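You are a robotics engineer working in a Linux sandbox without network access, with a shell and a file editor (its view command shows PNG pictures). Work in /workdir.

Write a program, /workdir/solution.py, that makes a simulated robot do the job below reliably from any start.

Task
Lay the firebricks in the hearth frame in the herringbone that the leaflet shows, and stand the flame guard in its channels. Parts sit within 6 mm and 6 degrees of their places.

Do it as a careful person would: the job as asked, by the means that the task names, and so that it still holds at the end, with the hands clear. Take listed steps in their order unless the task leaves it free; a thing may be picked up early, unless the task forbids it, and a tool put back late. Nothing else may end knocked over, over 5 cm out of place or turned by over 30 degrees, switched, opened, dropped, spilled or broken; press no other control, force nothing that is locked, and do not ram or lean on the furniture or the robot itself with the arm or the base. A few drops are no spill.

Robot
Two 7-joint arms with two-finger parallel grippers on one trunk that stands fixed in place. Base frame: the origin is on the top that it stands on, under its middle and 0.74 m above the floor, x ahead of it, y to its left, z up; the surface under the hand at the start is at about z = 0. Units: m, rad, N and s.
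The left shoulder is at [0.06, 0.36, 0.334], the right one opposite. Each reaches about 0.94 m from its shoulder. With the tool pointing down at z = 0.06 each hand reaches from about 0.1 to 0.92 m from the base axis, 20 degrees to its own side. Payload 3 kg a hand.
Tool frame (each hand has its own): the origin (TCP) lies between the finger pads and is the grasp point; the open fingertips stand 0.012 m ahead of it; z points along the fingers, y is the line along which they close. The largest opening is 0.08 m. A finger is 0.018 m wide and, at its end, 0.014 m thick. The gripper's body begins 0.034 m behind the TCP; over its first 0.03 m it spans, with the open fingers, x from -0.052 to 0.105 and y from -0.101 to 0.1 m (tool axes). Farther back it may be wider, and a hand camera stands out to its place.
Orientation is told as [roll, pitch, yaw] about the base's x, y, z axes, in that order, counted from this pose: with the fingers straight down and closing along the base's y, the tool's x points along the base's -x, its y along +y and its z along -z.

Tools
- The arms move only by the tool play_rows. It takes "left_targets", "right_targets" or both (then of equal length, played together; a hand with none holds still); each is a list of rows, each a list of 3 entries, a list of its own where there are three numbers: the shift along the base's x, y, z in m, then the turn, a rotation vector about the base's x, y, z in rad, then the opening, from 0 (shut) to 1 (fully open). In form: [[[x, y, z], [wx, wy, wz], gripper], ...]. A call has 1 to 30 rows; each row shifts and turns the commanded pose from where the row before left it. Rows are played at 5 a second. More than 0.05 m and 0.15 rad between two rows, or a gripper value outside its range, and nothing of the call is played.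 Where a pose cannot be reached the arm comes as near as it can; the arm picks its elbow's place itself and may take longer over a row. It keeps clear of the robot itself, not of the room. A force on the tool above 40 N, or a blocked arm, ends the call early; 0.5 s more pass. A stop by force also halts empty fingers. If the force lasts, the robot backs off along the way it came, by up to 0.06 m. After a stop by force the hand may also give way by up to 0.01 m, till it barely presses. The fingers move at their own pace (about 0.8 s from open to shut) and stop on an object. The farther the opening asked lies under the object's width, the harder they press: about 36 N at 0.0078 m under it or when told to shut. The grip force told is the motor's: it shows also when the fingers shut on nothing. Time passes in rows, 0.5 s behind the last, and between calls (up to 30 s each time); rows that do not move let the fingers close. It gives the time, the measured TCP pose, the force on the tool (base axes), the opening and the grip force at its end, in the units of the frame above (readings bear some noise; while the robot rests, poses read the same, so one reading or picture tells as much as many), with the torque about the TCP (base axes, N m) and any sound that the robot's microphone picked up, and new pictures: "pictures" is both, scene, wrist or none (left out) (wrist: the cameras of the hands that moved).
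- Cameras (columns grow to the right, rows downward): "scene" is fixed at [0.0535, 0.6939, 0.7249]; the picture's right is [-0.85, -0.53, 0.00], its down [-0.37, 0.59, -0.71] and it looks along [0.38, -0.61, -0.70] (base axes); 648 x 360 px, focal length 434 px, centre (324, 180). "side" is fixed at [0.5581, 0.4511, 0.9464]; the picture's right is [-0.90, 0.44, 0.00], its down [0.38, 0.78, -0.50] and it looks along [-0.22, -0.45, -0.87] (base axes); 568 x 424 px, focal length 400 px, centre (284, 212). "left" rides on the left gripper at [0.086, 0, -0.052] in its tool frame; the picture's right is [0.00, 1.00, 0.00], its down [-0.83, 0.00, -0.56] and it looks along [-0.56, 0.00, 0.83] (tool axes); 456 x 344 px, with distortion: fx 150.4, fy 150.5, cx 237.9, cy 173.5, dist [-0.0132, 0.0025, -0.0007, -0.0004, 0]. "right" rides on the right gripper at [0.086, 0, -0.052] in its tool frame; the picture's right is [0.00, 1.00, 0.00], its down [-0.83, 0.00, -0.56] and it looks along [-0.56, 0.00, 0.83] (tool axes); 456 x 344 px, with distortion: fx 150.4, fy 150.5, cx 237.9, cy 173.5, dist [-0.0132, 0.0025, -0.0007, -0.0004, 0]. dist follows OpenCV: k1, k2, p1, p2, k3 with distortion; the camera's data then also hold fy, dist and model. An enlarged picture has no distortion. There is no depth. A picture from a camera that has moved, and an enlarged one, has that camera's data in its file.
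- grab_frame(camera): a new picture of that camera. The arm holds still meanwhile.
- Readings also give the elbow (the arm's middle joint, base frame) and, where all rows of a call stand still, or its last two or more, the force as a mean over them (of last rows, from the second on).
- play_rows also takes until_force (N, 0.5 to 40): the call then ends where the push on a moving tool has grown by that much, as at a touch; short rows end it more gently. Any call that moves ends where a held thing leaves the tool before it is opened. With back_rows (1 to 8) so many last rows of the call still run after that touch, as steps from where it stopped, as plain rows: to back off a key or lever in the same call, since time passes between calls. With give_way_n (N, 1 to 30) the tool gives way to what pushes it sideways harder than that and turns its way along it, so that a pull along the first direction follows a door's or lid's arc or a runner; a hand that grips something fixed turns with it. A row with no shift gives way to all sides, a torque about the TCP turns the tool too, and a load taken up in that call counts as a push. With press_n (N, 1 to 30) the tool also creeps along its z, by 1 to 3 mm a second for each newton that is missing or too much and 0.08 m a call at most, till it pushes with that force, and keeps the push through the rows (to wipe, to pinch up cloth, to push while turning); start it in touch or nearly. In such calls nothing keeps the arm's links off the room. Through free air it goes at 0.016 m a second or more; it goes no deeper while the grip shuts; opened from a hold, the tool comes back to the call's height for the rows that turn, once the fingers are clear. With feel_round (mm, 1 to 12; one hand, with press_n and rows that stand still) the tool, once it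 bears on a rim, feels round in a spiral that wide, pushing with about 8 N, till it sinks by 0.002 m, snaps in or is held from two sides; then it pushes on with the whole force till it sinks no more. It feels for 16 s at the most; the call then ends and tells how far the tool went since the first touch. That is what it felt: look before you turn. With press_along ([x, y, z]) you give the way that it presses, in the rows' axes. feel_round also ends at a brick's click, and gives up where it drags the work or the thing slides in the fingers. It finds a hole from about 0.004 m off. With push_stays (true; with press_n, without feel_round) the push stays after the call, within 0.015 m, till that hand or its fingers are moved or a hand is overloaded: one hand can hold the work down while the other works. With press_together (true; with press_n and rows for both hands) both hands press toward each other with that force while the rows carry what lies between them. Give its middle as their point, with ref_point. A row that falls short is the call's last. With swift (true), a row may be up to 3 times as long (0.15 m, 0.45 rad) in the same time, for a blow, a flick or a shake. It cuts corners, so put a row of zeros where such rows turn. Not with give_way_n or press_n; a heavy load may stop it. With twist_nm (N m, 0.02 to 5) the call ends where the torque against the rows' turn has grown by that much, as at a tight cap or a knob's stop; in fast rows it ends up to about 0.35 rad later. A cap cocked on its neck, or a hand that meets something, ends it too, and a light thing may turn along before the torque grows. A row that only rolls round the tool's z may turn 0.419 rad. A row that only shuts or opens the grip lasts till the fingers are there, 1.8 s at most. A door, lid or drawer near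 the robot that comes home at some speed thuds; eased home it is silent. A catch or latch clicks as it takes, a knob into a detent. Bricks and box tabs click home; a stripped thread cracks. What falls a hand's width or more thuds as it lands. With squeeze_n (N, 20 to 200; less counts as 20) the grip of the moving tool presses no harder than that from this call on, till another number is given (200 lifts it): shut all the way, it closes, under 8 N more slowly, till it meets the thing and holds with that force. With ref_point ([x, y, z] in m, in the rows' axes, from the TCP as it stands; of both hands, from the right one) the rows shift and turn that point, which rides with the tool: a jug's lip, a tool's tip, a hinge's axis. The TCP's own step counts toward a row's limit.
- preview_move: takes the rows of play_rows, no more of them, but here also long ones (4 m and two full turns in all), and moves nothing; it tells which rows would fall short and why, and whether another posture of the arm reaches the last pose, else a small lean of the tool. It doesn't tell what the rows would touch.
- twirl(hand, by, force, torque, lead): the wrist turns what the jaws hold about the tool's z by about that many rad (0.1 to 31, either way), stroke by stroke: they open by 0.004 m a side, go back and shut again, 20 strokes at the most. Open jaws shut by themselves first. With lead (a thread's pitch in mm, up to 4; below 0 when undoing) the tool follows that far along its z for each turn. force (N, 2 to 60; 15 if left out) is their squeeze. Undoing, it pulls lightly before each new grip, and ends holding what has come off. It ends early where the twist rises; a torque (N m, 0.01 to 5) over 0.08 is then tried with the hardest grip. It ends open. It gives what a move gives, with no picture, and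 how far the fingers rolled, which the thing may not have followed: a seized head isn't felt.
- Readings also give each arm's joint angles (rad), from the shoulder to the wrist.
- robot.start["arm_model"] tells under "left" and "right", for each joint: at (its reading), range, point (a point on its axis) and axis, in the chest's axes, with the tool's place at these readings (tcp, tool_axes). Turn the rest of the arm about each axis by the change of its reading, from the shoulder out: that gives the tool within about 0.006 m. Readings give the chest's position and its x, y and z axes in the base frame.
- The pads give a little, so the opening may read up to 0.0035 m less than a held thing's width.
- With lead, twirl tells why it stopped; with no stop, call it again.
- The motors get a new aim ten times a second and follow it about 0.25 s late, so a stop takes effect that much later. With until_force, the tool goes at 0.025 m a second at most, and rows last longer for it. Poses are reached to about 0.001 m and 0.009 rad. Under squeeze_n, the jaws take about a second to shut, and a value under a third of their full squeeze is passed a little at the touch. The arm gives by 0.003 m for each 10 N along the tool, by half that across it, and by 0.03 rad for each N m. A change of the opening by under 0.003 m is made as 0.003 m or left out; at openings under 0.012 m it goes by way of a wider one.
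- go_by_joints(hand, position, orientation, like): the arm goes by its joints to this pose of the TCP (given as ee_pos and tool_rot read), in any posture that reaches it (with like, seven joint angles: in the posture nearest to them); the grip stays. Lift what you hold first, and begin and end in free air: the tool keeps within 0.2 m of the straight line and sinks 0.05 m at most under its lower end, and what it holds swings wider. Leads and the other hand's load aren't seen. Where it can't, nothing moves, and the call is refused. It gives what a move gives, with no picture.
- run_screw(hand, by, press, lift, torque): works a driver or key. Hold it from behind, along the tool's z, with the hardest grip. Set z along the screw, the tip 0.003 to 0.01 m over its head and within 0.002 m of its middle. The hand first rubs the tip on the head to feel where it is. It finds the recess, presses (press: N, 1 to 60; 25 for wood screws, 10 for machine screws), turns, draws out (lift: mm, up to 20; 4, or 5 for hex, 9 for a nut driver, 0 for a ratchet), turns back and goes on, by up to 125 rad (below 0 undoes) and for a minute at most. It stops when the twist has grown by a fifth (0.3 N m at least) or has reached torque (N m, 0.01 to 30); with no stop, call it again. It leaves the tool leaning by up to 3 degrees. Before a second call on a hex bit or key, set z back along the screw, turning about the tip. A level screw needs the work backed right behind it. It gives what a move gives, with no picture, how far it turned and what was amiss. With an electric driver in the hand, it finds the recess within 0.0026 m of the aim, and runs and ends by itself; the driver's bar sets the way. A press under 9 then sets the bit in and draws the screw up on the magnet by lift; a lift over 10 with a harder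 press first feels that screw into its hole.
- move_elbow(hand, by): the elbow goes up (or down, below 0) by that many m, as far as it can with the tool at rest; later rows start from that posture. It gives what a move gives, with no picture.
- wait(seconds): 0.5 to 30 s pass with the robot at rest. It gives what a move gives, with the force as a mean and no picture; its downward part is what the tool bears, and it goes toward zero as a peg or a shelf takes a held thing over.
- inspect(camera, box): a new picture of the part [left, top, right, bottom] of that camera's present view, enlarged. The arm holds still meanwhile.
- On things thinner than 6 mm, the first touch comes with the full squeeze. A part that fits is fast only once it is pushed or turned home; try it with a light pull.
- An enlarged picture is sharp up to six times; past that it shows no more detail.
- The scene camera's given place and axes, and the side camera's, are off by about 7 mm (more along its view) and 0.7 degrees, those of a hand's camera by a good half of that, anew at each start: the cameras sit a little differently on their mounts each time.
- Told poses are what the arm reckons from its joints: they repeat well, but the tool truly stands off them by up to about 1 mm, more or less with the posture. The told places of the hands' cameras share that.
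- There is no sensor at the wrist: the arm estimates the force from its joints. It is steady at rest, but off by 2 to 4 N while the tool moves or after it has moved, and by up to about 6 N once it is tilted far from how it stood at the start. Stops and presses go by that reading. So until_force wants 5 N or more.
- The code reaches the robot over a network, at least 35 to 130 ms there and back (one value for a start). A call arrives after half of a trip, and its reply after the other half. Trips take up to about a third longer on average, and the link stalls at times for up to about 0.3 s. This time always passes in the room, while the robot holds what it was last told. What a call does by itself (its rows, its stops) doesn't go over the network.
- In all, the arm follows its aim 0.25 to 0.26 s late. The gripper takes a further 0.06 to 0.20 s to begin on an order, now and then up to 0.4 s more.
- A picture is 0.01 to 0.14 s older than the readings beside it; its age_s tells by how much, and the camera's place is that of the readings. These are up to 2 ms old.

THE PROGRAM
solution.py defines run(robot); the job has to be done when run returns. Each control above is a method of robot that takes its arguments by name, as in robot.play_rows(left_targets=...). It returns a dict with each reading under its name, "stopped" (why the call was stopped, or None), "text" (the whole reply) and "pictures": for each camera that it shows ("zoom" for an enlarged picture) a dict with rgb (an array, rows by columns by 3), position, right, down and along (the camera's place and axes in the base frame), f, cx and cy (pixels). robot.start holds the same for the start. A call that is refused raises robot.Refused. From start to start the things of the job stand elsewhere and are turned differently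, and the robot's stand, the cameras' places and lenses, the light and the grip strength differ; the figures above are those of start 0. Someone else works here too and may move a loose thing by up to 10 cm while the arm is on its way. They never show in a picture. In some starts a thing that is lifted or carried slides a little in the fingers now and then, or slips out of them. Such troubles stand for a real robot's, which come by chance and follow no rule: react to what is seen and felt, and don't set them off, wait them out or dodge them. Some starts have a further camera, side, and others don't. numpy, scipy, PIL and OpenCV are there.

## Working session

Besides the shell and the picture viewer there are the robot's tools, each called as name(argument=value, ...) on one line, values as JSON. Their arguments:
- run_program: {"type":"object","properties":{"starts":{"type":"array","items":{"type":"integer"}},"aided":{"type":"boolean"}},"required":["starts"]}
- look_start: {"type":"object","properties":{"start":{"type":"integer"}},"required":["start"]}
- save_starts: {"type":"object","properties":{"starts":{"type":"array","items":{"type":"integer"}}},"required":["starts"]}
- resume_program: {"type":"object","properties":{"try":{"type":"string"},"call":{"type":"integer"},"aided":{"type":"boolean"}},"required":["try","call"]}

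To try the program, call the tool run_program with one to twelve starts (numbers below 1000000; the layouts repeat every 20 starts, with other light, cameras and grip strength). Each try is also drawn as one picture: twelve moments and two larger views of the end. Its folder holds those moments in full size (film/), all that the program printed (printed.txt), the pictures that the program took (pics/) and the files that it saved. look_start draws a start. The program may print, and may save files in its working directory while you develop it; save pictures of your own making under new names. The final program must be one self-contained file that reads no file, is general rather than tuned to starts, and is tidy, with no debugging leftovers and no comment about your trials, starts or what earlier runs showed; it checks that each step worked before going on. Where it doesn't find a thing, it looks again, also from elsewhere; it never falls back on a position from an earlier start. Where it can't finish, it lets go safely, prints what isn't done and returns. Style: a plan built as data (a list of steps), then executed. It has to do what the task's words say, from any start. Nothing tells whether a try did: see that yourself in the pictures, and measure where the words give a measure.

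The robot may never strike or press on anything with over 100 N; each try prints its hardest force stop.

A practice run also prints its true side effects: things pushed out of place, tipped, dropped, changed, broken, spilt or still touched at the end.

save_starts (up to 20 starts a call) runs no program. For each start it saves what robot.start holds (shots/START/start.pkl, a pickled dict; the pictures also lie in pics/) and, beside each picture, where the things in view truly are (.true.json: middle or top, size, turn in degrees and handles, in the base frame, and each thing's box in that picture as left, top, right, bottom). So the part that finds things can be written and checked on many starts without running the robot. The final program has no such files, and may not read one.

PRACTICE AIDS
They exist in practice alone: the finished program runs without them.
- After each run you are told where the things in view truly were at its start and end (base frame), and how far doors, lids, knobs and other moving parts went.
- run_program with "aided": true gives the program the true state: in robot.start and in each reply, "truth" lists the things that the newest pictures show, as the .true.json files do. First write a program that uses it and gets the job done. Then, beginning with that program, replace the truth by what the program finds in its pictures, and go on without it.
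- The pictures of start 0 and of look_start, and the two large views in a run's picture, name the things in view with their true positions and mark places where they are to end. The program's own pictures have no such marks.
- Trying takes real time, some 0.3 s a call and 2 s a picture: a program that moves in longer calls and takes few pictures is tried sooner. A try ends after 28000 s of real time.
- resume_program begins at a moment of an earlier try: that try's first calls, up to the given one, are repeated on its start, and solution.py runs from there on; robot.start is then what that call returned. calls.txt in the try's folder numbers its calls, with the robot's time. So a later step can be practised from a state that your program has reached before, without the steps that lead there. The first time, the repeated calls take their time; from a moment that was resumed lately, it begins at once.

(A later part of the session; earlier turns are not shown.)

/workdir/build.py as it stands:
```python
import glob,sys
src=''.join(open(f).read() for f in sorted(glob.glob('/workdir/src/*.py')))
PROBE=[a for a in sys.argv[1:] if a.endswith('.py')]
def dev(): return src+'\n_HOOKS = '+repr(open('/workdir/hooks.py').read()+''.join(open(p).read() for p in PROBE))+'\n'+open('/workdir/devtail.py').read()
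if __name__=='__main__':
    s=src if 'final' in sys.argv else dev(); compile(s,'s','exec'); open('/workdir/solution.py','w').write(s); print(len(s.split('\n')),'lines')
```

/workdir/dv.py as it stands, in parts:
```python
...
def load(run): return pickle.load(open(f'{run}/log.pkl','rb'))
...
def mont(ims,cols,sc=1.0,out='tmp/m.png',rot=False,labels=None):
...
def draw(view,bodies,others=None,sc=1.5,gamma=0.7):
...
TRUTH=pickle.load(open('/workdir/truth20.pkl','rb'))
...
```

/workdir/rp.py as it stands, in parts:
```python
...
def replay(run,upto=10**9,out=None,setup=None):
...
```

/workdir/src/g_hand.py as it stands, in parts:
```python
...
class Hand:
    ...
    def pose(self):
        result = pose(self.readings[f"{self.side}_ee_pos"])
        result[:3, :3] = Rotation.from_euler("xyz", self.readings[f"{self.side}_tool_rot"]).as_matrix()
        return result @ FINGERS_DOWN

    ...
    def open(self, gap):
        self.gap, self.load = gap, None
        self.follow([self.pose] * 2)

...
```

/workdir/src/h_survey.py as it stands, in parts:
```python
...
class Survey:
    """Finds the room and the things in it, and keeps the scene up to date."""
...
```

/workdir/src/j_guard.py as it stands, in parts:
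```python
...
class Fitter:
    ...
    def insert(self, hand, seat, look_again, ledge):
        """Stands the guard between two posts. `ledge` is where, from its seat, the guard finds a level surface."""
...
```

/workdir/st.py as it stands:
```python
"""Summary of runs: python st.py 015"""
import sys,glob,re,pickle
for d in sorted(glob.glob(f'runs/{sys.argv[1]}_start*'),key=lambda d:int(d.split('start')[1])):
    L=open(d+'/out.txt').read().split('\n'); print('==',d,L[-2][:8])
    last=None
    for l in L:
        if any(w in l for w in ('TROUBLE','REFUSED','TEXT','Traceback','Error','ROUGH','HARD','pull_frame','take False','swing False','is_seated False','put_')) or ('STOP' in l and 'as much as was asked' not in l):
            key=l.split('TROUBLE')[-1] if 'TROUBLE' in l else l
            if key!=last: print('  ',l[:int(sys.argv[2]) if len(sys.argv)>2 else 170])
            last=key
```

```bash
cd /workdir && python st.py 016 230
```

```text
== runs/016_start2 [686] sw
   [65] take TROUBLE the brick is not where it was
   [113] STOP play_rows stopped in row 8 (left hand): the held thing left the tool; the commanded pose is now the measured one
   [113] bring TROUBLE the left hand has lost what it held
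   [173] let_in TROUBLE the left hand was stopped in row 6 (left hand): the force on the tool changed by as much as was asked; the commanded pose now lies on the row's line, as far along as the tool got
   [414] REFUSED go_by_joints it found no way there; nothing moved
   [414] swing False left -> [ 1.   1.3  0.9  0.8 -0.9  1.3 -1.7] off 0.602 5s
   [414] swing False left -> [-2.1 -1.3 -2.2  0.8 -0.9  1.3 -1.7] off 3.272 3s
   [415] REFUSED go_by_joints it found no way there; nothing moved
   [415] swing False left -> [ 1.   1.4  0.9  0.8 -1.   1.3 -1.7] off 0.655 1s
   [415] swing False left -> [-2.1 -1.4 -2.2  0.8 -1.   1.3 -1.7] off 3.247 3s
   [416] REFUSED go_by_joints it found no way there; nothing moved
   [416] swing False left -> [ 1.   1.3  1.   0.8 -0.9  1.4 -1.7] off 0.598 1s
   [416] swing False left -> [-2.2 -1.3 -2.2  0.8 -0.9  1.4 -1.7] off 3.231 3s
   [416] take TROUBLE the left arm finds no way
   [520] REFUSED go_by_joints it found no way there; nothing moved
   [520] swing False left -> [ 1.   1.5  1.2  0.7 -1.3  1.4 -1.7] off 0.500 5s
   [520] swing False left -> [-2.1 -1.5 -1.9  0.7 -1.3  1.4 -1.7] off 2.861 4s
   [520] take TROUBLE the left arm finds no way
   [561] take False opening 0.061 q[-0.2 -0.1 -0.1  3.   0.   0.6 -0.2] 8s
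   [567] REFUSED go_by_joints it found no way there; nothing moved
   [567] swing False left -> [ 0.9  1.4  1.   0.8 -1.1  1.3 -1.7] off 0.614 5s
   [567] swing False left -> [-2.2 -1.4 -2.1  0.8 -1.1  1.3 -1.7] off 3.267 3s
   [568] REFUSED go_by_joints it found no way there; nothing moved
   [568] swing False left -> [ 1.   1.5  1.1  0.8 -1.1  1.3 -1.7] off 0.692 2s
   [568] swing False left -> [-2.2 -1.5 -2.1  0.8 -1.1  1.3 -1.7] off 3.219 3s
   [569] REFUSED go_by_joints it found no way there; nothing moved
   [569] swing False left -> [ 0.9  1.3  1.1  0.8 -1.   1.4 -1.7] off 0.604 1s
   [569] swing False left -> [-2.2 -1.3 -2.1  0.8 -1.   1.4 -1.7] off 3.229 4s
   [569] take TROUBLE the left arm finds no way
   [606] REFUSED go_by_joints it found no way there; nothing moved
   [606] swing False left -> [ 1.   1.4  1.   0.8 -1.3  1.3 -1.6] off 0.656 7s
   [606] swing False left -> [-2.2 -1.4 -2.1  0.8 -1.3  1.3 -1.6] off 2.986 2s
   [606] swing False left -> [-2.2 -1.7 -1.5  0.8 -1.9  1.6 -1.6] off 3.049 1s
   [607] REFUSED go_by_joints it found no way there; nothing moved
   [607] swing False left -> [ 1.   1.5  1.1  0.8 -1.3  1.3 -1.6] off 0.716 2s
   [607] swing False left -> [-2.2 -1.5 -2.1  0.8 -1.3  1.3 -1.6] off 2.977 2s
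   [608] REFUSED go_by_joints it found no way there; nothing moved
   [608] swing False left -> [ 0.9  1.7  1.6  0.8 -1.8  1.5 -1.6] off 1.222 1s
   [608] take TROUBLE the left arm finds no way
   [643] REFUSED go_by_joints it found no way there; nothing moved
   [643] swing False left -> [ 1.   1.5  1.1  0.7 -1.1  1.4 -1.7] off 0.875 6s
   [643] swing False left -> [-2.1 -1.5 -2.1  0.7 -1.1  1.4 -1.7] off 2.883 4s
   [643] take TROUBLE the left arm finds no way
   [682] take False opening 0.061 q[ 0.6 -0.1 -1.1  3.  -0.2  0.6 -0. ] 9s
== runs/016_start3 [705] sw
   [102] STOP play_rows stopped in row 6 (left hand): the held thing left the tool; the commanded pose is now the measured one
   [102] bring TROUBLE the left hand has lost what it held
   [216] take TROUBLE the brick is not where it was
   [321] STOP play_rows stopped in row 8 (right hand): the held thing left the tool; the commanded pose is now the measured one
   [321] bring TROUBLE the right hand has lost what it held
   [357] REFUSED go_by_joints it found no way there; nothing moved
   [357] swing False left -> [ 1.   1.3  0.8  0.8 -0.8  1.2 -1.9] off 0.742 6s
   [358] REFUSED go_by_joints it found no way there; nothing moved
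   [358] swing False left -> [ 0.9  1.5  1.3  0.8 -1.3  1.4 -1.9] off 1.020 0s
   [358] swing False left -> [-2.2 -1.3 -2.4  0.8 -0.8  1.2 -1.9] off 2.957 4s
   [521] choose ROUGH right cost 0.39 room 3.6 brick (357.5,-502.3,17.3 y-5.4 t13.8) tool (-13.0,0.0,10.0 y180.0 t0.0) aside 0.0 0s
   [525] swing False right -> [-0.4 -0.1 -0.1  3.  -0.   0.2 -0.4] off 1.203 0s
   [525] swing False right -> [-0.8 -0.1  0.3  3.   0.1  0.2 -0.4] off 1.202 0s
   [525] swing False right -> [-0.  -0.1 -0.5  3.  -0.1  0.2 -0.3] off 1.201 0s
   [525] swing False right -> [-0.5  0.1  0.   3.  -0.   0.1 -0.4] off 1.327 0s
   [525] swing False right -> [-0.3  0.1 -0.1  3.   0.1  0.1 -0.4] off 1.326 0s
   [525] swing False right -> [-0.7  0.1  0.2  3.  -0.1  0.1 -0.3] off 1.325 0s
   [525] swing False right -> [-0.9 -0.3  0.5  3.   0.3  0.5 -0.6] off 0.965 0s
   [525] swing False right -> [-0.  -0.3 -0.6  3.  -0.4  0.5 -0.1] off 0.959 0s
   [525] swing False right -> [ 0.1 -0.3 -0.7  3.  -0.5  0.5 -0. ] off 0.936 0s
   [525] take TROUBLE the right arm finds no way
   [554] choose ROUGH right cost 0.00 room 1.9 brick (357.9,-502.8,16.4 y-5.3 t12.7) tool (0.0,0.0,10.0 y180.0 t0.0) aside 0.0 0s
   [555] swing False right -> [-0.4 -0.  -0.   2.9 -0.   0.2 -0.4] off 1.193 0s
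   [555] swing False right -> [ 0.3 -0.  -0.7  2.9 -0.1  0.2 -0.3] off 1.191 0s
   [555] swing False right -> [ 0.6 -0.1 -1.1  2.9 -0.2  0.2 -0.2] off 1.185 0s
   [555] swing False right -> [-0.5  0.1  0.   2.9 -0.   0.1 -0.4] off 1.309 0s
   [555] swing False right -> [-0.3  0.1 -0.1  2.9  0.1  0.1 -0.4] off 1.308 0s
   [555] swing False right -> [-0.6  0.1  0.1  2.9 -0.1  0.1 -0.3] off 1.308 0s
   [555] swing False right -> [-0.4 -0.2 -0.   2.9 -0.   0.4 -0.4] off 0.988 0s
   [555] swing False right -> [-0.6 -0.2  0.2  2.9  0.1  0.4 -0.4] off 0.986 0s
   [555] swing False right -> [-0.3 -0.2 -0.2  2.9 -0.1  0.4 -0.3] off 0.985 0s
   [555] take TROUBLE the right arm finds no way
   [584] choose ROUGH right cost 0.39 room 3.3 brick (357.8,-502.6,17.1 y174.6 t12.9) tool (13.0,0.0,10.0 y180.0 t0.0) aside 0.0 0s
   [585] swing False right -> [-0.5 -0.1  0.   3.   0.   0.2 -3.5] off 3.483 0s
   [585] swing False right -> [-0.1 -0.1 -0.4  3.  -0.1  0.2 -3.4] off 3.404 0s
   [585] swing False right -> [ 0.2 -0.1 -0.7  3.  -0.2  0.2 -3.4] off 3.325 0s
   [585] swing False right -> [-0.6  0.1  0.1  3.  -0.1  0.1 -3.4] off 3.404 0s
   [585] swing False right -> [-0.8  0.1  0.3  3.  -0.2  0.1 -3.4] off 3.325 0s
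   [585] swing False right -> [-0.5  0.1 -0.   3.   0.   0.1 -3.5] off 3.483 0s
   [585] swing False right -> [-0.  -0.3 -0.5  3.  -0.3  0.5 -3.3] off 3.246 0s
   [585] swing False right -> [ 0.1 -0.3 -0.7  3.  -0.5  0.5 -3.2] off 3.167 0s
   [585] swing False right -> [ 0.2 -0.4 -0.8  3.  -0.6  0.5 -3.1] off 3.088 0s
   [585] take TROUBLE the right arm finds no way
   [614] choose ROUGH right cost 0.00 room 2.5 brick (357.5,-502.2,17.6 y174.7 t13.8) tool (0.0,0.0,10.0 y180.0 t0.0) aside 0.0 0s
   [615] swing False right -> [-0.6 -0.   0.1  2.9  0.   0.2 -3.5] off 3.478 0s
   [615] swing False right -> [ 0.1 -0.  -0.5  2.9 -0.1  0.2 -3.4] off 3.399 0s
   [615] swing False right -> [ 0.5 -0.1 -1.   2.9 -0.2  0.2 -3.4] off 3.320 0s
   [615] swing False right -> [-0.6  0.1  0.1  2.9 -0.1  0.1 -3.4] off 3.399 0s
   [615] swing False right -> [-0.8  0.1  0.3  2.9 -0.2  0.1 -3.4] off 3.320 0s
   [615] swing False right -> [-0.4  0.1 -0.   2.9  0.   0.1 -3.5] off 3.478 0s
   [615] swing False right -> [-0.3 -0.3 -0.2  2.9 -0.1  0.4 -3.4] off 3.399 0s
   [615] swing False right -> [-0.1 -0.3 -0.4  2.9 -0.2  0.5 -3.4] off 3.320 0s
   [615] swing False right -> [-0.5 -0.2  0.   2.9  0.   0.4 -3.5] off 3.478 0s
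   [615] take TROUBLE the right arm finds no way
   [644] choose ROUGH right cost 0.78 room 4.6 brick (357.6,-502.5,16.6 y-5.3 t13.0) tool (-26.0,0.0,10.0 y180.0 t0.0) aside 0.0 1s
   [645] swing False right -> [-1.6 -0.2  1.4  3.   0.8  0.3 -0.9] off 1.536 0s
   [645] swing False right -> [-1.7 -0.3  1.5  2.9  1.   0.4 -1.1] off 1.638 0s
   [645] swing False right -> [ 1.5  0.2 -1.8  3.   0.8  0.3 -0.9] off 1.839 0s
   [645] swing False right -> [ 0.3  0.1 -0.6  3.   0.5  0.1 -0.7] off 1.321 0s
   [645] swing False right -> [ 0.4  0.1 -0.7  3.   0.6  0.1 -0.8] off 1.307 0s
   [645] swing False right -> [ 0.7  0.2 -0.9  2.9  0.9  0.2 -1. ] off 1.262 0s
   [645] swing False right -> [-1.3 -0.5  1.   3.   0.8  0.6 -0.9] off 1.190 0s
   [645] swing False right -> [-1.4 -0.7  1.2  2.9  1.   0.7 -1.1] off 1.370 0s
   [645] swing False right -> [-1.6 -1.   1.4  2.9  1.3  1.1 -1.2] off 1.513 0s
   [645] take TROUBLE the right arm finds no way
   [674] choose ROUGH right cost 1.60 room 4.0 brick (357.7,-502.8,16.7 y-5.4 t12.7) tool (3.5,0.7,9.5 y-168.5 t17.2) aside 0.0 1s
   [675] swing False right -> [-0.7  0.   0.3  2.8 -0.3  0.6 -0.3] off 0.799 0s
   [675] swing False right -> [ 0.5  0.1 -0.9  2.8 -0.2  0.6 -0.4] off 0.924 0s
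   [675] swing False right -> [ 0.8  0.1 -1.2  2.8 -0.1  0.6 -0.4] off 1.246 0s
   [675] swing False right -> [-0.3  0.1 -0.1  2.7 -0.3  0.5 -0.3] off 0.897 0s
   [675] swing False right -> [ 0.   0.2 -0.4  2.7 -0.1  0.5 -0.4] off 0.908 0s
   [675] swing False right -> [ 0.3  0.2 -0.7  2.7 -0.   0.5 -0.4] off 0.913 0s
   [675] swing False right -> [-0.5 -0.1  0.1  2.8 -0.2  0.8 -0.4] off 0.645 0s
   [675] swing False right -> [ 0.1 -0.1 -0.5  2.7 -0.3  0.8 -0.3] off 0.628 0s
   [675] swing False right -> [ 0.4 -0.2 -0.9  2.7 -0.4  0.8 -0.2] off 0.918 0s
   [675] take TROUBLE the right arm finds no way
== runs/016_start14 [619] sw
   [61] pull_frame 0.025
   [65] pull_frame TROUBLE the fingers have not closed on the frame's rim
   [396] choose ROUGH HARD right cost 0.00 room 6.8 brick (207.0,-498.8,16.8 y118.1 t14.9) tool (0.0,0.0,10.0 y180.0 t0.0) aside 0.0 1s
   [414] REFUSED go_by_joints it found no way there; nothing moved
   [414] swing False right -> [-0.9 -0.5  1.5  3.   1.2  0.5 -2.2] off 3.504 0s
   [426] put_aside (340.1,-307.0,75.0 y-90.2 t0.1) 14s
   [466] STOP play_rows stopped in row 5 (left hand): the held thing left the tool; the commanded pose is now the measured one
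   [466] take TROUBLE the left hand has lost what it held
== runs/016_start17 [379] sw
   [151] take TROUBLE the brick is not where it was
```

```bash
cd /workdir && sed -n '/^\[14[0-9]\] lay/,$p' runs/016_start17/out.txt | cut -c1-220 | head -60; echo; sed -n '/^\[61\] pull/,$p' runs/016_start14/out.txt | cut -c1-200 | head -14
```

```text
[147] lay ==== the square brick at column 5, row 1
[147] choose left cost 0.28 room 5.0 brick (465.2,-284.9,23.7 y177.4 t1.2) tool (-12.0,0.0,15.0 y180.0 t0.0) aside 0 1s
[151] take TROUBLE the brick is not where it was
[151] lay TROUBLE the brick is not where it was
[157] swing True left -> [-0.1 -0.7  0.1  2.4  0.   1.4 -0. ] off 0.009 4s
[161] find_frame (394.8,-51.3,5.0 y86.0 t0.1) m0.98/175 err[ 3.8 -1.6  5. ] -0.0/0.1 7s
[177] follow_hearth (393.3,-50.7,6.1 y85.8 t0.1) m0.76/472 err[ 2.3 -1.   6.1] -0.2/0.1 0s
[177] is_seated True off(0.7,-2.7,-0.0 y-180.0 t0.0) 2(465.4,-130.5,21.3 y-94.1 t0.1) m0.94/280 err[ 3.4 -2.5  6.3] -0.1/0.1 0s
[177] is_seated True off(1.6,-1.8,-0.0 y-179.4 t0.0) 1(470.0,-54.7,21.2 y-93.6 t0.1) m0.99/207 err[ 3.  -1.7  6.2] 0.4/0.1 0s
[177] is_seated True off(-0.3,-0.5,0.0 y-179.3 t0.0) 2(447.2,-4.0,21.2 y-3.4 t0.1) m0.83/239 err[ 3.2 -2.   6.2] -0.4/0.1 0s
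[178] swing True right -> [-0.1 -0.7  0.1  2.4  0.   1.4 -0. ] off 0.003 2s
[186] find_parts laid 3 loose 9 wall -0.624 guard (512.0,-366.0,38.0 y87.7 t0.0) m1.05/0 err[8. 0. 0.] -1.3/0.0
      (290.2,-358.7,21.8 y87.8 t0.6) 2 m1.00
      (209.5,-477.2,18.6 y94.2 t1.5) 2 m0.93
      (319.8,-506.6,19.1 y158.2 t6.5) 2 m0.97
      (240.7,-237.0,21.7 y176.1 t0.2) 2 m0.94
      (416.7,-391.0,21.0 y48.2 t2.8) 1 m0.96
      (470.3,-295.2,24.1 y85.6 t1.1) 1 m0.90
      (319.5,320.8,20.2 y107.5 t0.6) 2 m1.00
      (309.1,203.7,20.1 y83.7 t0.8) 2 m0.97
      (214.5,398.2,20.3 y15.1 t1.6) 1 m1.00 26s
[186] lay ==== the square brick at column 5, row 1
[186] choose left cost 0.04 room 18.6 brick (470.3,-295.2,24.1 y175.6 t1.1) tool (0.0,0.0,15.0 y180.0 t0.0) aside 0 0s
[190] take TROUBLE the brick is not where it was
[190] lay TROUBLE the brick is not where it was
[196] swing True left -> [-0.1 -0.7  0.1  2.4  0.   1.4 -0. ] off 0.005 3s
[200] find_frame (394.5,-51.0,4.4 y85.9 t0.1) m0.98/181 err[ 3.5 -1.4  4.4] -0.1/0.1 6s
[216] follow_hearth (393.0,-50.8,5.9 y85.8 t0.0) m0.70/493 err[ 2.  -1.1  5.9] -0.2/0.0 0s
[216] is_seated True off(0.7,-3.2,-0.0 y-180.0 t0.0) 2(465.5,-130.6,20.9 y-94.2 t0.0) m0.92/280 err[ 3.5 -2.6  5.9] -0.2/0.0 0s
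[216] is_seated True off(1.6,-2.0,-0.0 y-179.6 t0.0) 1(470.0,-54.8,20.9 y-93.8 t0.0) m0.96/206 err[ 3.  -1.8  5.9] 0.2/0.0 0s
[216] is_seated True off(-0.4,-0.8,0.0 y-179.2 t0.0) 2(447.0,-3.8,21.0 y-3.4 t0.0) m0.79/239 err[ 3.  -1.8  6. ] -0.4/0.0 0s
[217] swing True right -> [-0.1 -0.7  0.1  2.4  0.   1.4 -0. ] off 0.010 1s
[225] find_parts laid 3 loose 9 wall -0.624 guard (510.0,-370.0,38.0 y88.5 t0.0) m1.19/0 err[ 6. -4.  0.] -0.5/0.0
      (289.9,-359.6,21.8 y87.8 t2.1) 2 m1.00
      (209.5,-476.1,19.3 y93.8 t0.8) 2 m0.95
      (319.7,-507.7,19.8 y157.9 t6.6) 2 m0.98
      (240.6,-238.3,21.9 y176.0 t0.8) 2 m0.97
      (416.5,-392.7,21.4 y48.1 t1.7) 1 m0.97
      (470.2,-296.5,23.8 y85.3 t1.4) 1 m0.97
      (319.5,320.8,19.9 y107.5 t1.0) 2 m1.00
      (309.0,203.9,19.9 y84.0 t1.5) 2 m0.98
      (214.3,398.3,19.5 y16.3 t2.0) 1 m1.00 24s
[225] lay ==== the square brick at column 5, row 1
[225] choose left cost 0.05 room 11.6 brick (470.2,-296.5,23.8 y-4.7 t1.4) tool (0.0,0.0,15.0 y180.0 t0.0) aside 0 0s
[229] take TROUBLE the brick is not where it was
[229] lay TROUBLE the brick is not where it was
[234] swing True left -> [-0.1 -0.7  0.1  2.4  0.   1.4 -0. ] off 0.005 3s
[238] find_frame (394.5,-51.0,4.3 y85.8 t0.0) m0.98/179 err[ 3.5 -1.4  4.3] -0.2/0.0 5s
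[254] follow_hearth (393.3,-51.2,4.5 y85.8 t0.3) m0.77/495 err[ 2.3 -1.5  4.5] -0.2/0.3 0s
[254] is_seated True off(0.8,-3.3,-0.0 y179.8 t0.0) 2(466.0,-130.9,20.0 y-94.3 t0.3) m0.91/289 err[ 4.  -2.9  5. ] -0.3/0.3 0s
[254] is_seated True off(2.2,-2.8,-0.0 y-179.4 t0.0) 1(471.0,-54.7,19.7 y-93.6 t0.3) m0.95/205 err[ 4.  -1.7  4.7] 0.4/0.3 0s
[254] is_seated True off(-1.2,-1.8,0.0 y-179.3 t0.0) 2(448.1,-3.2,19.5 y-3.4 t0.3) m0.80/244 err[ 4.1 -1.2  4.5] -0.4/0.3 0s
[255] swing True right -> [-0.1 -0.7  0.1  2.4  0.   1.4 -0. ] off 0.005 1s
[263] find_parts laid 3 loose 9 wall -0.624 guard (512.0,-368.0,38.0 y87.7 t0.0) m0.96/0 err[ 8. -2.  0.] -1.3/0.0
      (288.8,-359.9,22.3 y87.6 t1.6) 2 m1.00
      (208.1,-477.4,19.7 y95.1 t3.3) 2 m0.99
      (239.0,-239.0,23.8 y177.0 t2.7) 2 m0.93
      (318.7,-507.9,20.3 y158.1 t6.9) 2 m0.99
      (415.3,-393.0,23.0 y47.9 t3.0) 1 m1.00
      (469.5,-296.4,23.7 y85.1 t1.7) 1 m0.95

[61] pull_frame 0.025
[65] pull_frame TROUBLE the fingers have not closed on the frame's rim
[71] swing True left -> [-0.1 -0.7  0.1  2.4  0.   1.4 -0. ] off 0.013 3s
[75] find_frame (302.1,-42.4,-0.7 y178.0 t0.0) m1.00/269 err[ 0.8 -0.3 -0.7] -0.0/0.0 8s
[91] follow_hearth (301.5,-42.4,0.1 y178.0 t0.1) m1.00/669 err[ 0.1 -0.4  0.1] -0.0/0.1 0s
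[92] swing True right -> [-0.1 -0.7  0.1  2.4  0.   1.4 -0. ] off 0.010 2s
[100] find_parts laid 0 loose 12 wall -0.617 guard (512.0,-366.0,38.0 y90.2 t0.0) m1.14/0 err[ 2. -1.  0.] 0.2/0.0
      (346.2,-299.9,20.0 y89.9 t1.3) 2 m0.96
      (345.9,-431.3,19.6 y90.1 t2.1) 2 m0.99
      (209.7,-254.0,17.7 y88.5 t16.2) 2 m0.89
      (207.0,-498.8,16.8 y118.1 t14.9) 2 m1.00
      (436.4,-363.0,20.4 y13.9 t1.8) 1 m0.99
      (444.6,-485.7,19.4 y6.6 t2.1) 1 m0.99
      (212.3,287.9,20.0 y30.6 t0.9) 2 m1.00
```

View /workdir/runs/016_start17/film.png

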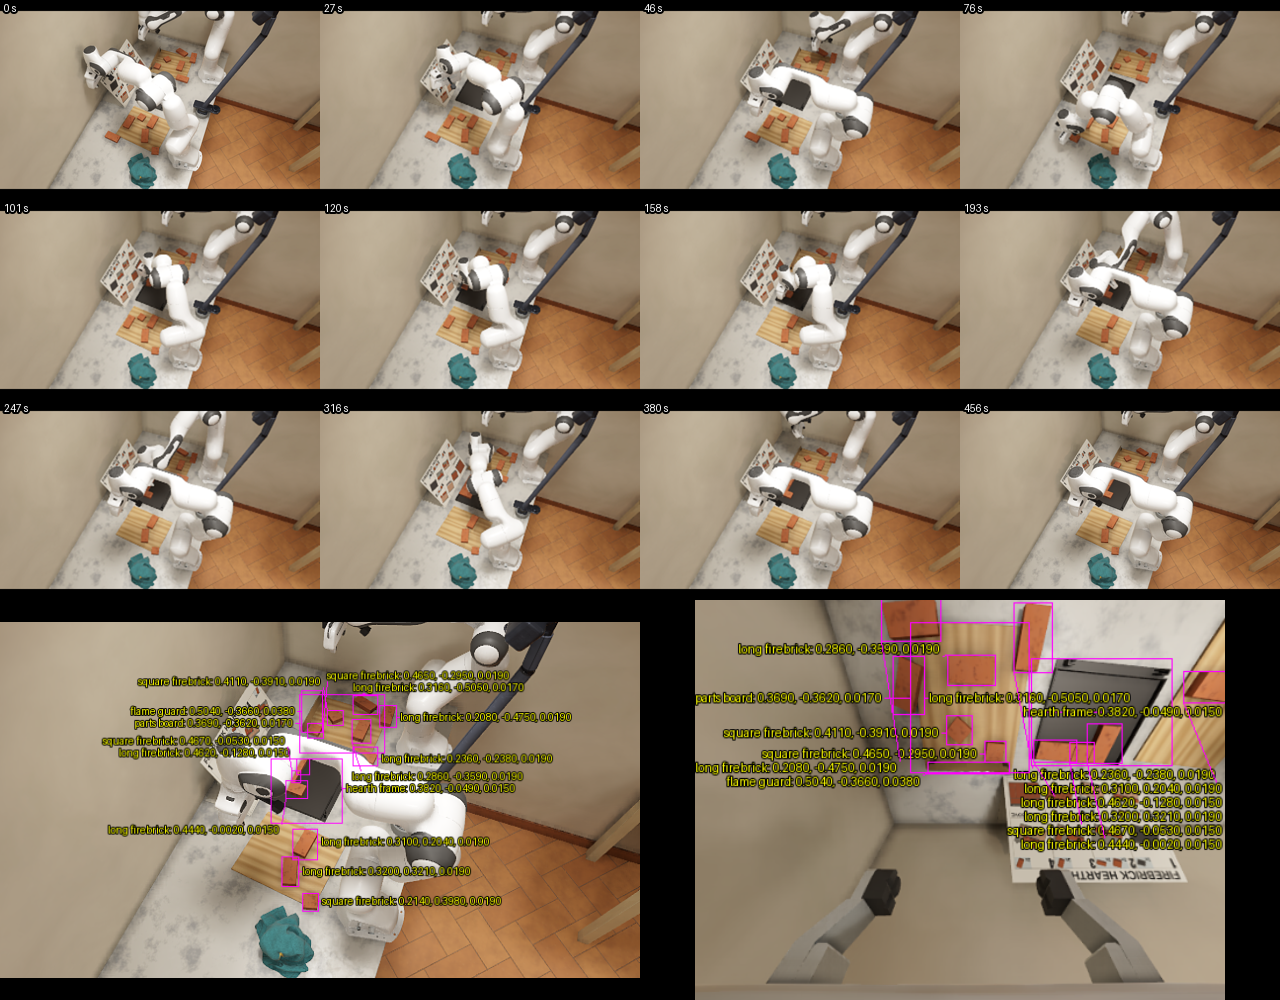

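```bash
cd /workdir && head -42 runs/016_start17/out.txt | cut -c1-250; grep -h calibrate runs/01[56]*/out.txt | cut -c1-190
```

```text
[2] swing True left -> [-0.1 -0.7  0.1  2.4  0.   1.4 -0. ] off 0.008 2s
[6] read_leaflet (561.5,-54.2,0.0 y-0.9 t0.0) m0.00/0 err[179.5  -5.2 -15. ] 3.1/0.0 5s
[10] find_frame (399.1,-51.9,2.4 y85.8 t0.2) m1.00/230 err[ 8.1 -2.2  2.4] -0.2/0.2 5s
[11] swing True right -> [-0.1 -0.7  0.1  2.4  0.   1.4 -0. ] off 0.010 2s
[23] calibrate left [-0.3 -3.1 -2.5] [ 8.  -5.2  1.1] (390.2,-49.0,-0.2 y85.9 t0.0) m1.00/1005 err[-0.8  0.6 -0.2] -0.1/0.0 leaflet (561.5,-54.2,0.0 y-0.9 t0.0) 0.00 12s
[25] swing True left -> [-0.1 -0.7  0.1  2.4  0.   1.4 -0. ] off 0.005 3s
[37] calibrate right [ 0.7 -4.5 -4.2] [-2.7 -0.3 -2.7] (392.2,-48.2,0.8 y85.8 t0.0) m0.94/998 err[1.2 1.5 0.8] -0.2/0.0 leaflet (560.2,-63.2,0.1 y1.2 t0.0) 0.75 12s
[53] follow_hearth (392.4,-48.7,-0.2 y85.9 t0.2) m0.86/659 err[ 1.4  1.  -0.2] -0.1/0.2 0s
[54] swing True right -> [-0.1 -0.7  0.1  2.4  0.   1.4 -0. ] off 0.010 1s
[62] find_parts laid 0 loose 12 wall -0.624 guard (370.0,-240.0,38.0 y139.2 t0.0) m0.95/0 err[-132.  112.    0.] -41.8/0.0
      (286.6,-354.8,22.8 y89.7 t2.1) 2 m1.00
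      (210.0,-476.7,18.9 y97.0 t2.7) 2 m0.95
      (321.2,-503.3,20.3 y157.3 t6.2) 2 m0.99
      (232.2,-235.9,24.1 y-0.7 t3.1) 2 m0.93
      (414.3,-383.2,22.9 y49.9 t2.1) 1 m1.00
      (465.2,-284.9,23.7 y-2.6 t1.2) 1 m0.96
      (319.6,320.9,19.8 y107.6 t0.7) 2 m0.96
      (309.0,204.2,19.1 y84.0 t1.2) 2 m1.00
      (466.5,261.8,19.8 y85.2 t0.6) 2 m1.00
      (395.5,198.4,20.0 y77.6 t2.7) 1 m1.00
      (214.6,398.4,19.2 y15.3 t1.0) 1 m0.99
      (526.4,402.8,12.9 y173.3 t0.3) 2 m1.00 33s
[62] lay ==== the long brick at column 1, row 1
[62] choose left cost 0.01 room 7.7 brick (526.4,402.8,12.9 y173.3 t0.3) tool (0.0,0.0,15.0 y180.0 t0.0) aside 0 0s
[72] take True opening 0.0483 q[-0.2  0.3  0.1  2.5 -0.1  0.3 -3.3] 15s
[74] check_hold tool-in-brick (-0.4,0.0,15.0 y-179.8 t0.4) 2(525.9,404.2,45.7 y174.4 t0.1) m1.00/315 err[-2.1  0.2 -0.3] -0.6/0.1 0s
[78] check_hold tool-in-brick (1.2,0.9,15.1 y180.0 t0.5) 2(462.0,-127.0,42.7 y-94.0 t1.0) m1.00/315 err[-0.  -1.  -0.3] -0.0/1.0 0s
[78] follow_hearth (391.0,-49.0,-0.6 y86.0 t0.0) m1.00/73 err[-0.   0.6 -0.6] -0.0/0.0 0s
[78] aim [ 0.  -0.8] free [0. 0. 0.] 0s
[87] let_in drop 0.5 miss [ 0.   0.8 -0.3] [-0.3 -0.3 -0.6] F[0.2, -1.1, -0.6] 10s
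[91] follow_hearth (390.9,-49.2,-0.4 y85.9 t0.0) m0.75/104 err[-0.1  0.4 -0.4] -0.1/0.0 0s
[91] is_seated True off(1.0,-1.4,0.0 y179.9 t0.0) 2(461.7,-128.5,14.6 y-94.2 t0.0) m1.00/310 err[-0.3 -0.5 -0.4] -0.2/0.0 0s
[91] lay ==== the square brick at column 3, row 1
[91] choose left cost 0.09 room 12.2 brick (395.5,198.4,20.0 y-102.4 t2.7) tool (0.0,0.0,15.0 y180.0 t0.0) aside 0 0s
[100] take True opening 0.0483 q[ 0.5  0.1 -0.1  2.8  0.1  0.2 -1.4] 11s
[102] check_hold tool-in-brick (-0.9,0.7,14.3 y-179.9 t1.1) 1(395.4,197.5,53.2 y-103.0 t0.2) m0.98/300 err[-0.6 -1.5 -0.8] 0.0/0.2 0s
[106] check_hold tool-in-brick (-0.0,0.7,14.5 y-179.8 t0.3) 1(465.9,-53.9,42.9 y-94.5 t1.2) m0.98/300 err[-1.1 -0.9 -1.1] -0.5/1.2 0s
[106] follow_hearth (390.6,-49.5,-0.5 y85.9 t0.0) m1.00/74 err[-0.4  0.2 -0.5] -0.1/0.0 0s
[106] aim [ 0.7 -0.8] free [0.1 1.  0. ] 0s
[115] let_in drop 0.5 miss [0.2 0.1 0.5] [-4.4 -3.5 -1.2] F[0.0, 0.3, -1.1] 8s
[119] follow_hearth (390.4,-49.6,-0.7 y85.8 t0.1) m0.99/84 err[-0.6  0.1 -0.7] -0.2/0.1 0s
[119] is_seated True off(1.2,-1.0,0.0 y-179.7 t0.0) 1(466.3,-53.9,14.3 y-93.9 t0.1) m0.99/277 err[-0.7 -0.9 -0.7] 0.1/0.1 0s
[22] calibrate left [ 0.5 -1.8  7.5] [-0.6  3.1 -0.5] (285.3,-51.5,-0.1 y-101.0 t0.0) m0.98/1044 err[ 0.1  0.8 -0.1] 0.0/0.0 leaflet (556.6,-71.0,0.0 y-0.7 t0.0) 0.00 10s
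[36] calibrate right [ 2.8 -0.5 -3. ] [ 2.8  3.3 -0.9] (285.6,-52.9,0.0 y-100.7 t0.0) m1.00/985 err[ 0.4 -0.6  0. ] 0.3/0.0 leaflet (553.2,-68.4,0.1 y-0.8 t0.0) 0.90 10s
[22] calibrate left [-2.6  1.6  1.5] [ 4.3 -5.5 -4.6] (396.5,-34.1,-0.0 y87.1 t0.0) m1.00/1005 err[-0.4 -0.6 -0. ] 0.1/0.0 leaflet (555.4,-45.6,0.0 y-1.0 t0.0) 0.00 9s
[36] calibrate right [1.  0.3 0.2] [ 1.8 -5.3 -5.2] (396.8,-32.6,-0.2 y86.6 t0.0) m1.00/1005 err[-0.2  1.  -0.2] -0.4/0.0 leaflet (550.8,-47.0,1.2 y-0.6 t0.1) 1.00 9s
[22] calibrate left [-5.7 -3.3  3.3] [-4.5  0.2  2.4] (397.2,-37.1,-0.1 y178.3 t0.0) m0.98/1006 err[ 0.9  0.9 -0.1] 0.3/0.0 leaflet (551.1,-46.7,0.0 y0.1 t0.0) 0.00 9s
[36] calibrate right [-5.9 -0.3  1.5] [4.5 2.3 3.1] (397.5,-38.5,-0.2 y178.2 t0.0) m0.97/969 err[ 1.2 -0.5 -0.2] 0.2/0.0 leaflet (547.0,-52.3,0.2 y-0.2 t0.0) 0.87 10s
[22] calibrate left [-2.7  1.4  2.1] [2.4 1.9 4.7] (346.9,56.2,0.1 y-16.6 t0.0) m1.00/1013 err[0.5 0.8 0.1] 0.4/0.0 leaflet (548.9,50.6,0.0 y-0.1 t0.0) 0.00 10s
[35] calibrate right [ 0.8 -1.  -6.3] [-1.3 -4.6 -2.3] (345.5,54.4,-0.2 y-16.8 t0.0) m0.99/976 err[-0.9 -1.  -0.2] 0.2/0.0 leaflet (544.6,48.8,0.9 y0.2 t0.1) 1.00 9s
[22] calibrate left [-5.5 -3.5  3.3] [-4.5 -0.8  6.7] (396.9,-37.1,-0.3 y178.1 t0.0) m0.98/1008 err[ 0.6  0.9 -0.2] 0.1/0.0 leaflet (551.7,-46.8,0.0 y-0.1 t0.0) 0.00 12s
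[36] calibrate right [-5.9 -0.4  1.3] [4.9 1.6 4.6] (397.4,-38.7,-0.1 y178.1 t0.0) m0.97/969 err[ 1.1 -0.7 -0. ] 0.1/0.0 leaflet (547.2,-52.4,0.2 y-0.3 t0.0) 0.89 12s
[23] calibrate left [-0.3 -3.1 -2.5] [ 8.  -5.2  1.1] (390.2,-49.0,-0.2 y85.9 t0.0) m1.00/1005 err[-0.8  0.6 -0.2] -0.1/0.0 leaflet (561.5,-54.2,0.0 y-0.9 t0.0) 0.00 12s
[37] calibrate right [ 0.7 -4.5 -4.2] [-2.7 -0.3 -2.7] (392.2,-48.2,0.8 y85.8 t0.0) m0.94/998 err[1.2 1.5 0.8] -0.2/0.0 leaflet (560.2,-63.2,0.1 y1.2 t0.0) 0.75 12s
[22] calibrate left [  3.7  -0.  -11.2] [ 7.5 -3.7 -4.6] (341.0,-99.3,-0.2 y5.7 t0.0) m1.00/930 err[ 0.1  0.7 -0.2] -0.3/0.0 leaflet (559.8,-99.4,0.0 y-0.3 t0.0) 0.00 12s
[36] calibrate right [2.  1.5 0.1] [ 2.7 -4.6  2.4] (341.5,-101.1,-0.4 y5.4 t0.0) m1.00/975 err[ 0.7 -1.2 -0.4] -0.6/0.0 leaflet (558.6,-99.1,0.3 y-0.2 t0.0) 0.83 11s
[22] calibrate left [1.1 3.  4.9] [  8.1   1.5 -10.1] (356.4,-71.0,-0.2 y176.9 t0.0) m1.00/980 err[ 0.9 -0.  -0.2] 0.9/0.0 leaflet (553.7,-40.1,0.0 y-1.8 t0.0) 0.00 13s
[36] calibrate right [-0.6 -0.3  6.4] [5.3 2.9 3.1] (354.3,-71.2,-0.3 y175.5 t0.0) m1.00/1020 err[-1.4 -0.2 -0.3] -0.5/0.0 leaflet (551.6,-40.1,0.3 y-2.0 t0.0) 0.97 12s
```

```bash
cd /workdir && cat dv.py; python - <<'EOF'
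import sys; sys.path.insert(0,'.')
from dv import *
for s in range(20):
    T={t['name']:t for t in TRUTH[s]}
    print(s,[ (n[:8],T[n]['centre'][:2],T[n]['yaw']) for n in ('flame guard','hearth frame') ],[(t['centre'][:2],t['yaw']) for t in TRUTH[s] if t['name']=='parts board'])
EOF
```

```text
import pickle,glob,cv2,numpy as np,time,sys
np.set_printoptions(precision=2,suppress=True,linewidth=200)
def load(run): return pickle.load(open(f'{run}/log.pkl','rb'))
def pics(log,tag): return [p for t,r in log if t==tag for p in r.get('pictures',{}).values()]
def source(g,upto='z'):
    for f in sorted(glob.glob('src/*.py')):
        if f[4]<=upto: exec(compile(open(f).read(),f,'exec'),g)
    globals()['G']=g
def mont(ims,cols,sc=1.0,out='tmp/m.png',rot=False,labels=None):
    o=[]
    for k,i in enumerate(ims):
        if i.ndim==2: i=np.dstack([i]*3)
        i=np.clip(i,0,255).astype(np.uint8)[...,::-1]
        if rot: i=i[::-1,::-1]
        i=cv2.resize(np.ascontiguousarray(i),None,fx=sc,fy=sc,interpolation=cv2.INTER_CUBIC if sc>1 else cv2.INTER_AREA)
        if labels: cv2.putText(i,str(labels[k]),(3,12),0,0.45,(0,255,255),1)
        o.append(i)
    H=max(i.shape[0] for i in o);W=max(i.shape[1] for i in o)
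    M=np.zeros(((len(o)+cols-1)//cols*H,cols*W,3),np.uint8)
    for k,i in enumerate(o): M[k//cols*H:k//cols*H+i.shape[0],k%cols*W:k%cols*W+i.shape[1]]=i
    cv2.imwrite(out,M)
def draw(view,bodies,others=None,sc=1.5,gamma=0.7):
    im=cv2.resize((255*(view.rgb/255)**gamma).astype(np.uint8),None,fx=sc,fy=sc,interpolation=cv2.INTER_CUBIC)
    for b in bodies:
        oth=G['boxes_of'](o for o in bodies if o is not b)+(others if others is not None else G['Boxes']())
        P,n,o=G['edge_samples'](view,b,oth)
        if not len(P): continue
        U=view.project(P)[0]; m,s=G['find_edges'](view,U,n,o,b.finish,2.5)
        for u,ok in zip(U,(np.abs(m)<1.8)&(s>0.15)):
            cv2.circle(im,tuple(np.round(((u+0.5)*sc-0.5)*8).astype(int).tolist()),7,(0,255,0) if ok else (0,80,255),-1,cv2.LINE_AA,3)
    return im
def undist(p):
    if 'dist' not in p: return p
    K=np.array([[p['f'],0,p['cx']-.5],[0,p['fy'],p['cy']-.5],[0,0,1]]); K2=K.copy(); K2[1,1]=p['f']
    return dict(p,rgb=cv2.undistort(p['rgb'],K,p['dist'],None,K2))
def mkview(p,mount,opening=0.08):
    v=G['View'](undist(p),mount,G['Correction'](),G['Boxes']())
    v.hand=(G['finger_boxes'](opening).grown(0.0015)+G['PALM']).at(v.told@G['inverse'](G['CAMERA'])); return v
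TRUTH=pickle.load(open('/workdir/truth20.pkl','rb'))
def true_frame(t): return G['flat_pose'](t['centre'][0],t['centre'][1],0,np.radians(t['yaw']))@G['pose']((0,-0.009,0))

import os
if os.path.exists('/workdir/tmp/m.png'): os.remove('/workdir/tmp/m.png')
0 [('flame gu', [0.49, -0.368], -93.0), ('hearth f', [0.294, -0.054], -101.0)] [([0.351, 0.277], -93.0)]
1 [('flame gu', [0.51, -0.365], -90.0), ('hearth f', [0.388, -0.033], 87.0)] [([0.375, -0.365], -90.0)]
2 [('flame gu', [0.484, -0.391], -83.0), ('hearth f', [0.34, -0.091], 6.0)] [([0.35, -0.407], -83.0)]
3 [('flame gu', [0.51, -0.365], -90.0), ('hearth f', [0.355, -0.08], 176.0)] [([0.375, -0.365], -90.0)]
4 [('flame gu', [0.493, -0.384], -93.0), ('hearth f', [0.378, -0.042], -87.0)] [([0.359, -0.376], -93.0)]
5 [('flame gu', [0.51, -0.365], -90.0), ('hearth f', [0.339, -0.052], 7.0)] [([0.375, -0.365], -90.0)]
6 [('flame gu', [0.494, -0.458], -96.0), ('hearth f', [0.338, -0.093], 170.0)] [([0.36, -0.444], -96.0)]
7 [('flame gu', [0.507, -0.375], -89.0), ('hearth f', [0.342, -0.042], 8.0)] [([0.375, 0.265], -90.0), ([0.372, -0.376], -89.0)]
8 [('flame gu', [0.493, -0.354], -87.0), ('hearth f', [0.35, -0.06], 98.0)] [([0.359, -0.361], -87.0)]
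9 [('flame gu', [0.51, -0.265], -90.0), ('hearth f', [0.349, 0.064], -17.0)] [([0.375, 0.365], -90.0)]
10 [('flame gu', [0.51, -0.365], -90.0), ('hearth f', [0.327, -0.034], -176.0)] [([0.375, 0.265], -90.0)]
11 [('flame gu', [0.51, -0.365], -90.0), ('hearth f', [0.343, -0.041], -85.0)] [([0.375, -0.365], -90.0)]
12 [('flame gu', [0.509, -0.415], -90.0), ('hearth f', [0.351, -0.074], -90.0)] [([0.374, -0.416], -90.0)]
13 [('flame gu', [0.501, -0.364], -86.0), ('hearth f', [0.328, -0.034], 178.0)] [([0.375, 0.265], -90.0)]
14 [('flame gu', [0.51, -0.365], -90.0), ('hearth f', [0.396, -0.047], 178.0)] [([0.375, -0.365], -90.0)]
15 [('flame gu', [0.499, -0.385], -94.0), ('hearth f', [0.291, -0.054], -92.0)] [([0.364, -0.376], -94.0)]
16 [('flame gu', [0.501, -0.365], -90.0), ('hearth f', [0.359, -0.038], 170.0)] [([0.366, -0.366], -90.0)]
17 [('flame gu', [0.502, -0.352], -89.0), ('hearth f', [0.382, -0.049], 86.0)] [([0.367, -0.353], -89.0)]
18 [('flame gu', [0.485, -0.401], -91.0), ('hearth f', [0.385, -0.105], -83.0)] [([0.35, -0.398], -91.0)]
19 [('flame gu', [0.477, -0.296], -90.0), ('hearth f', [0.353, 0.001], -17.0)] [([0.375, 0.315], -90.0)]
```

```bash
cd /workdir && cat > tmp/t40.py <<'EOF'
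import sys; sys.path.insert(0,'.')
from rp import *
box={}
def setup(m):
    f=m.Survey.frame_views
    def g(s,h,st):
        v=f(s,h,st); box.setdefault('v',[]).append(v); return v
    m.Survey.frame_views=g
m,J=replay('runs/016_start17',37,setup=setup)
V=box['v'][1]
print(J.hands[1].mount.pose[:3,3],J.scene.frame.match)
mont([draw(v,[J.scene.frame],sc=1.0) for v in V[1::2]]+[draw(v,[J.scene.frame,J.scene.leaflet],sc=1.0) for v in V[0::2]],3)
print(V[1].rgb.shape)
EOF
python tmp/t40.py
```

```text
[ 0. -0. -0.] 0.9398797595190381
(347, 456, 3)
```

View /workdir/tmp/m.png

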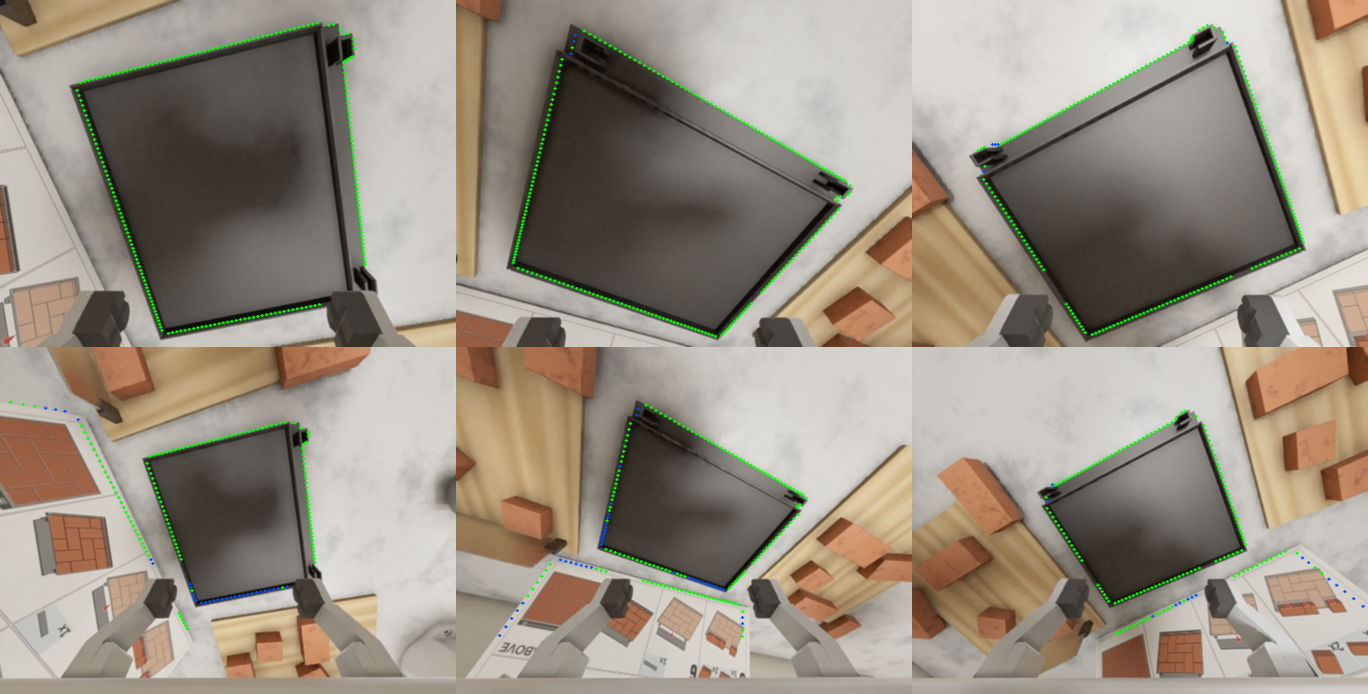

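```bash
cd /workdir && grep -ho "wall -[0-9.]*" runs/01[0-5]*/out.txt | sort | uniq -c | head -30; for d in runs/01[0-5]*; do echo $d $(grep -o "wall -[0-9.]*" $d/out.txt | head -1) $(grep -o "leaflet ([0-9.,-]*" $d/out.txt | tail -1); done 2>/dev/null | grep wall | head -40; grep -n "def find_side_wall" -A22 src_v1/*.py | cut -c1-200 | head -40; python - <<'EOF'
import pickle
s,l=pickle.load(open('/workdir/runs/016_start2/log.pkl','rb'))
seen=set()
for k,(n,a,r) in enumerate(l):
    if n=='preview_move':
        t=r['text'][:420]
        key=''.join(c for c in t if not c.isdigit())[:90]
        if key not in seen: seen.add(key); print(k,t)
print(l[413][1],l[412][1])
EOF
```

```text
     10 wall -0.544
      8 wall -0.640
      1 wall -0.641
     12 wall -0.642
      1 wall -0.650
      7 wall -0.656
      3 wall -0.657
      3 wall -0.678
      9 wall -0.686
      5 wall -0.688
      8 wall -0.694
runs/010_start1 wall -0.686 leaflet (550.7,-46.7,1.3
runs/011_start1 wall -0.688 leaflet (551.9,-46.9,0.5
runs/011_start2 wall -0.694 leaflet (559.0,-100.9,0.1
runs/011_start4 wall -0.642 leaflet (548.2,-64.8,1.3
runs/011_start7 wall -0.640 leaflet (551.3,-57.5,-0.0
runs/012_start0 wall -0.686 leaflet (553.0,-68.4,0.1
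runs/012_start1 wall -0.686 leaflet (550.8,-46.6,1.3
runs/012_start2 wall -0.694 leaflet (557.9,-98.9,0.6
runs/012_start4 wall -0.642 leaflet (548.3,-64.8,1.3
runs/012_start7 wall -0.640 leaflet (551.8,-58.1,-0.0
runs/012_start9 wall -0.544 leaflet (545.8,48.7,0.4
runs/013_start11 wall -0.642 leaflet (545.2,-51.2,1.0
runs/013_start9 wall -0.544 leaflet (546.2,49.1,0.2
runs/014_start11 wall -0.642 leaflet (544.7,-51.0,1.3
runs/014_start3 wall -0.641 leaflet (551.1,-40.5,0.3
runs/014_start8 wall -0.650 leaflet (543.9,-49.7,1.2
runs/015_start0 wall -0.678 leaflet (553.2,-68.4,0.1
runs/015_start1 wall -0.657 leaflet (550.8,-47.0,1.2
runs/015_start14 wall -0.656 leaflet (547.0,-52.3,0.2
runs/015_start9 wall -0.544 leaflet (544.6,48.8,0.9
src_v1/f_find.py:96:def find_side_wall(view, hiders):
src_v1/f_find.py-97-    """The y of the wall on the right: the outermost line that runs the whole length of the top."""
src_v1/f_find.py-98-    plan = PlanView([view], 0.0, hiders, (0.12, 0.60, -0.85, -0.45))
src_v1/f_find.py-99-    log = np.log(plan.layers(lambda v: v.rgb)[0] + 15)
src_v1/f_find.py-100-    steps = np.median((log[:, 6:] - log[:, :-6]) * (plan.shown[0, :, 6:] & plan.shown[0, :, :-6])[..., None], 0)
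src_v1/f_find.py-101-    strength = np.linalg.norm(steps, axis=1) + 2 * np.abs(steps[:, 0] - steps[:, 2])
src_v1/f_find.py-102-    lines = np.flatnonzero((strength >= cv2.dilate(strength, np.ones((15, 1)))[:, 0]) & (strength > 0.15))
src_v1/f_find.py-103-    return plan.points[0, lines[0] + 3 if len(lines) else plan.shown[0].any(0).argmax(), 1]
src_v1/f_find.py-104-
src_v1/f_find.py-105-
src_v1/f_find.py-106-LOOSE = spread(0.005, 0.006, 0.15, 0.08)
src_v1/f_find.py-107-
src_v1/f_find.py-108-
src_v1/f_find.py-109-def find_bricks(views, wanted, known, hiders, tops, area=WORKTOP):
src_v1/f_find.py-110-    """Bricks other than the known ones whose top faces lie near these heights; `wanted` says how many of each length."""
src_v1/f_find.py-111-    guesses, found, behind = [], [], boxes_of(known)
src_v1/f_find.py-112-    for top in tops:
src_v1/f_find.py-113-        plan = PlanView(views, top, hiders + behind, area)
src_v1/f_find.py-114-        telling = plan.shown.copy()
src_v1/f_find.py-115-        for view, layer in zip(views, telling):
src_v1/f_find.py-116-            layer[layer] = ~behind.hide(view.at_height(view.project(plan.points[layer])[0], 0.0), view.eye)
src_v1/f_find.py-117-        red = plan.layers(clay)
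src_v1/f_find.py-118-        red = np.where(telling.any(0), plan.agreed(red, telling), 0.6 * plan.agreed(red, plan.shown))
1 every row is in reach
560 right hand would fall short: row 1 (row 1: joint 4 at its end (1 is at the shoulder); short by 0.018 m and 0.105 rad; another posture of the arm reaches the last pose)
681 right hand would fall short: row 2 (row 2: the arm would meet the robot's body; short by 0.017 m and 0.0 rad; another posture of the arm reaches the last pose)
{'hand': 'left', 'position': [0.22009581838329972, -0.41763175055032, 0.09933620782946162], 'orientation': [-0.0002029924422364271, 0.0015462818980769288, 2.9654148776260945], 'like': [0.9937155160704609, 1.3377436402225227, 0.9208837389543518, 0.7971239887702644, -0.932497243938621, 1.308033158071248, -1.693200281690141]} {'hand': 'left', 'position': [0.21431173896036543, -0.4035990859303471, 0.1518282145243628], 'orientation': [-0.18629791366752846, -0.6859891305798876, -2.6544158500403148], 'like': [0.7605679333608584, 1.3687357878122448, 1.0854054528366472, 0.8782861052551787, -0.3662353056114429, 1.2961129921318308, -1.3760675659454646]}
```

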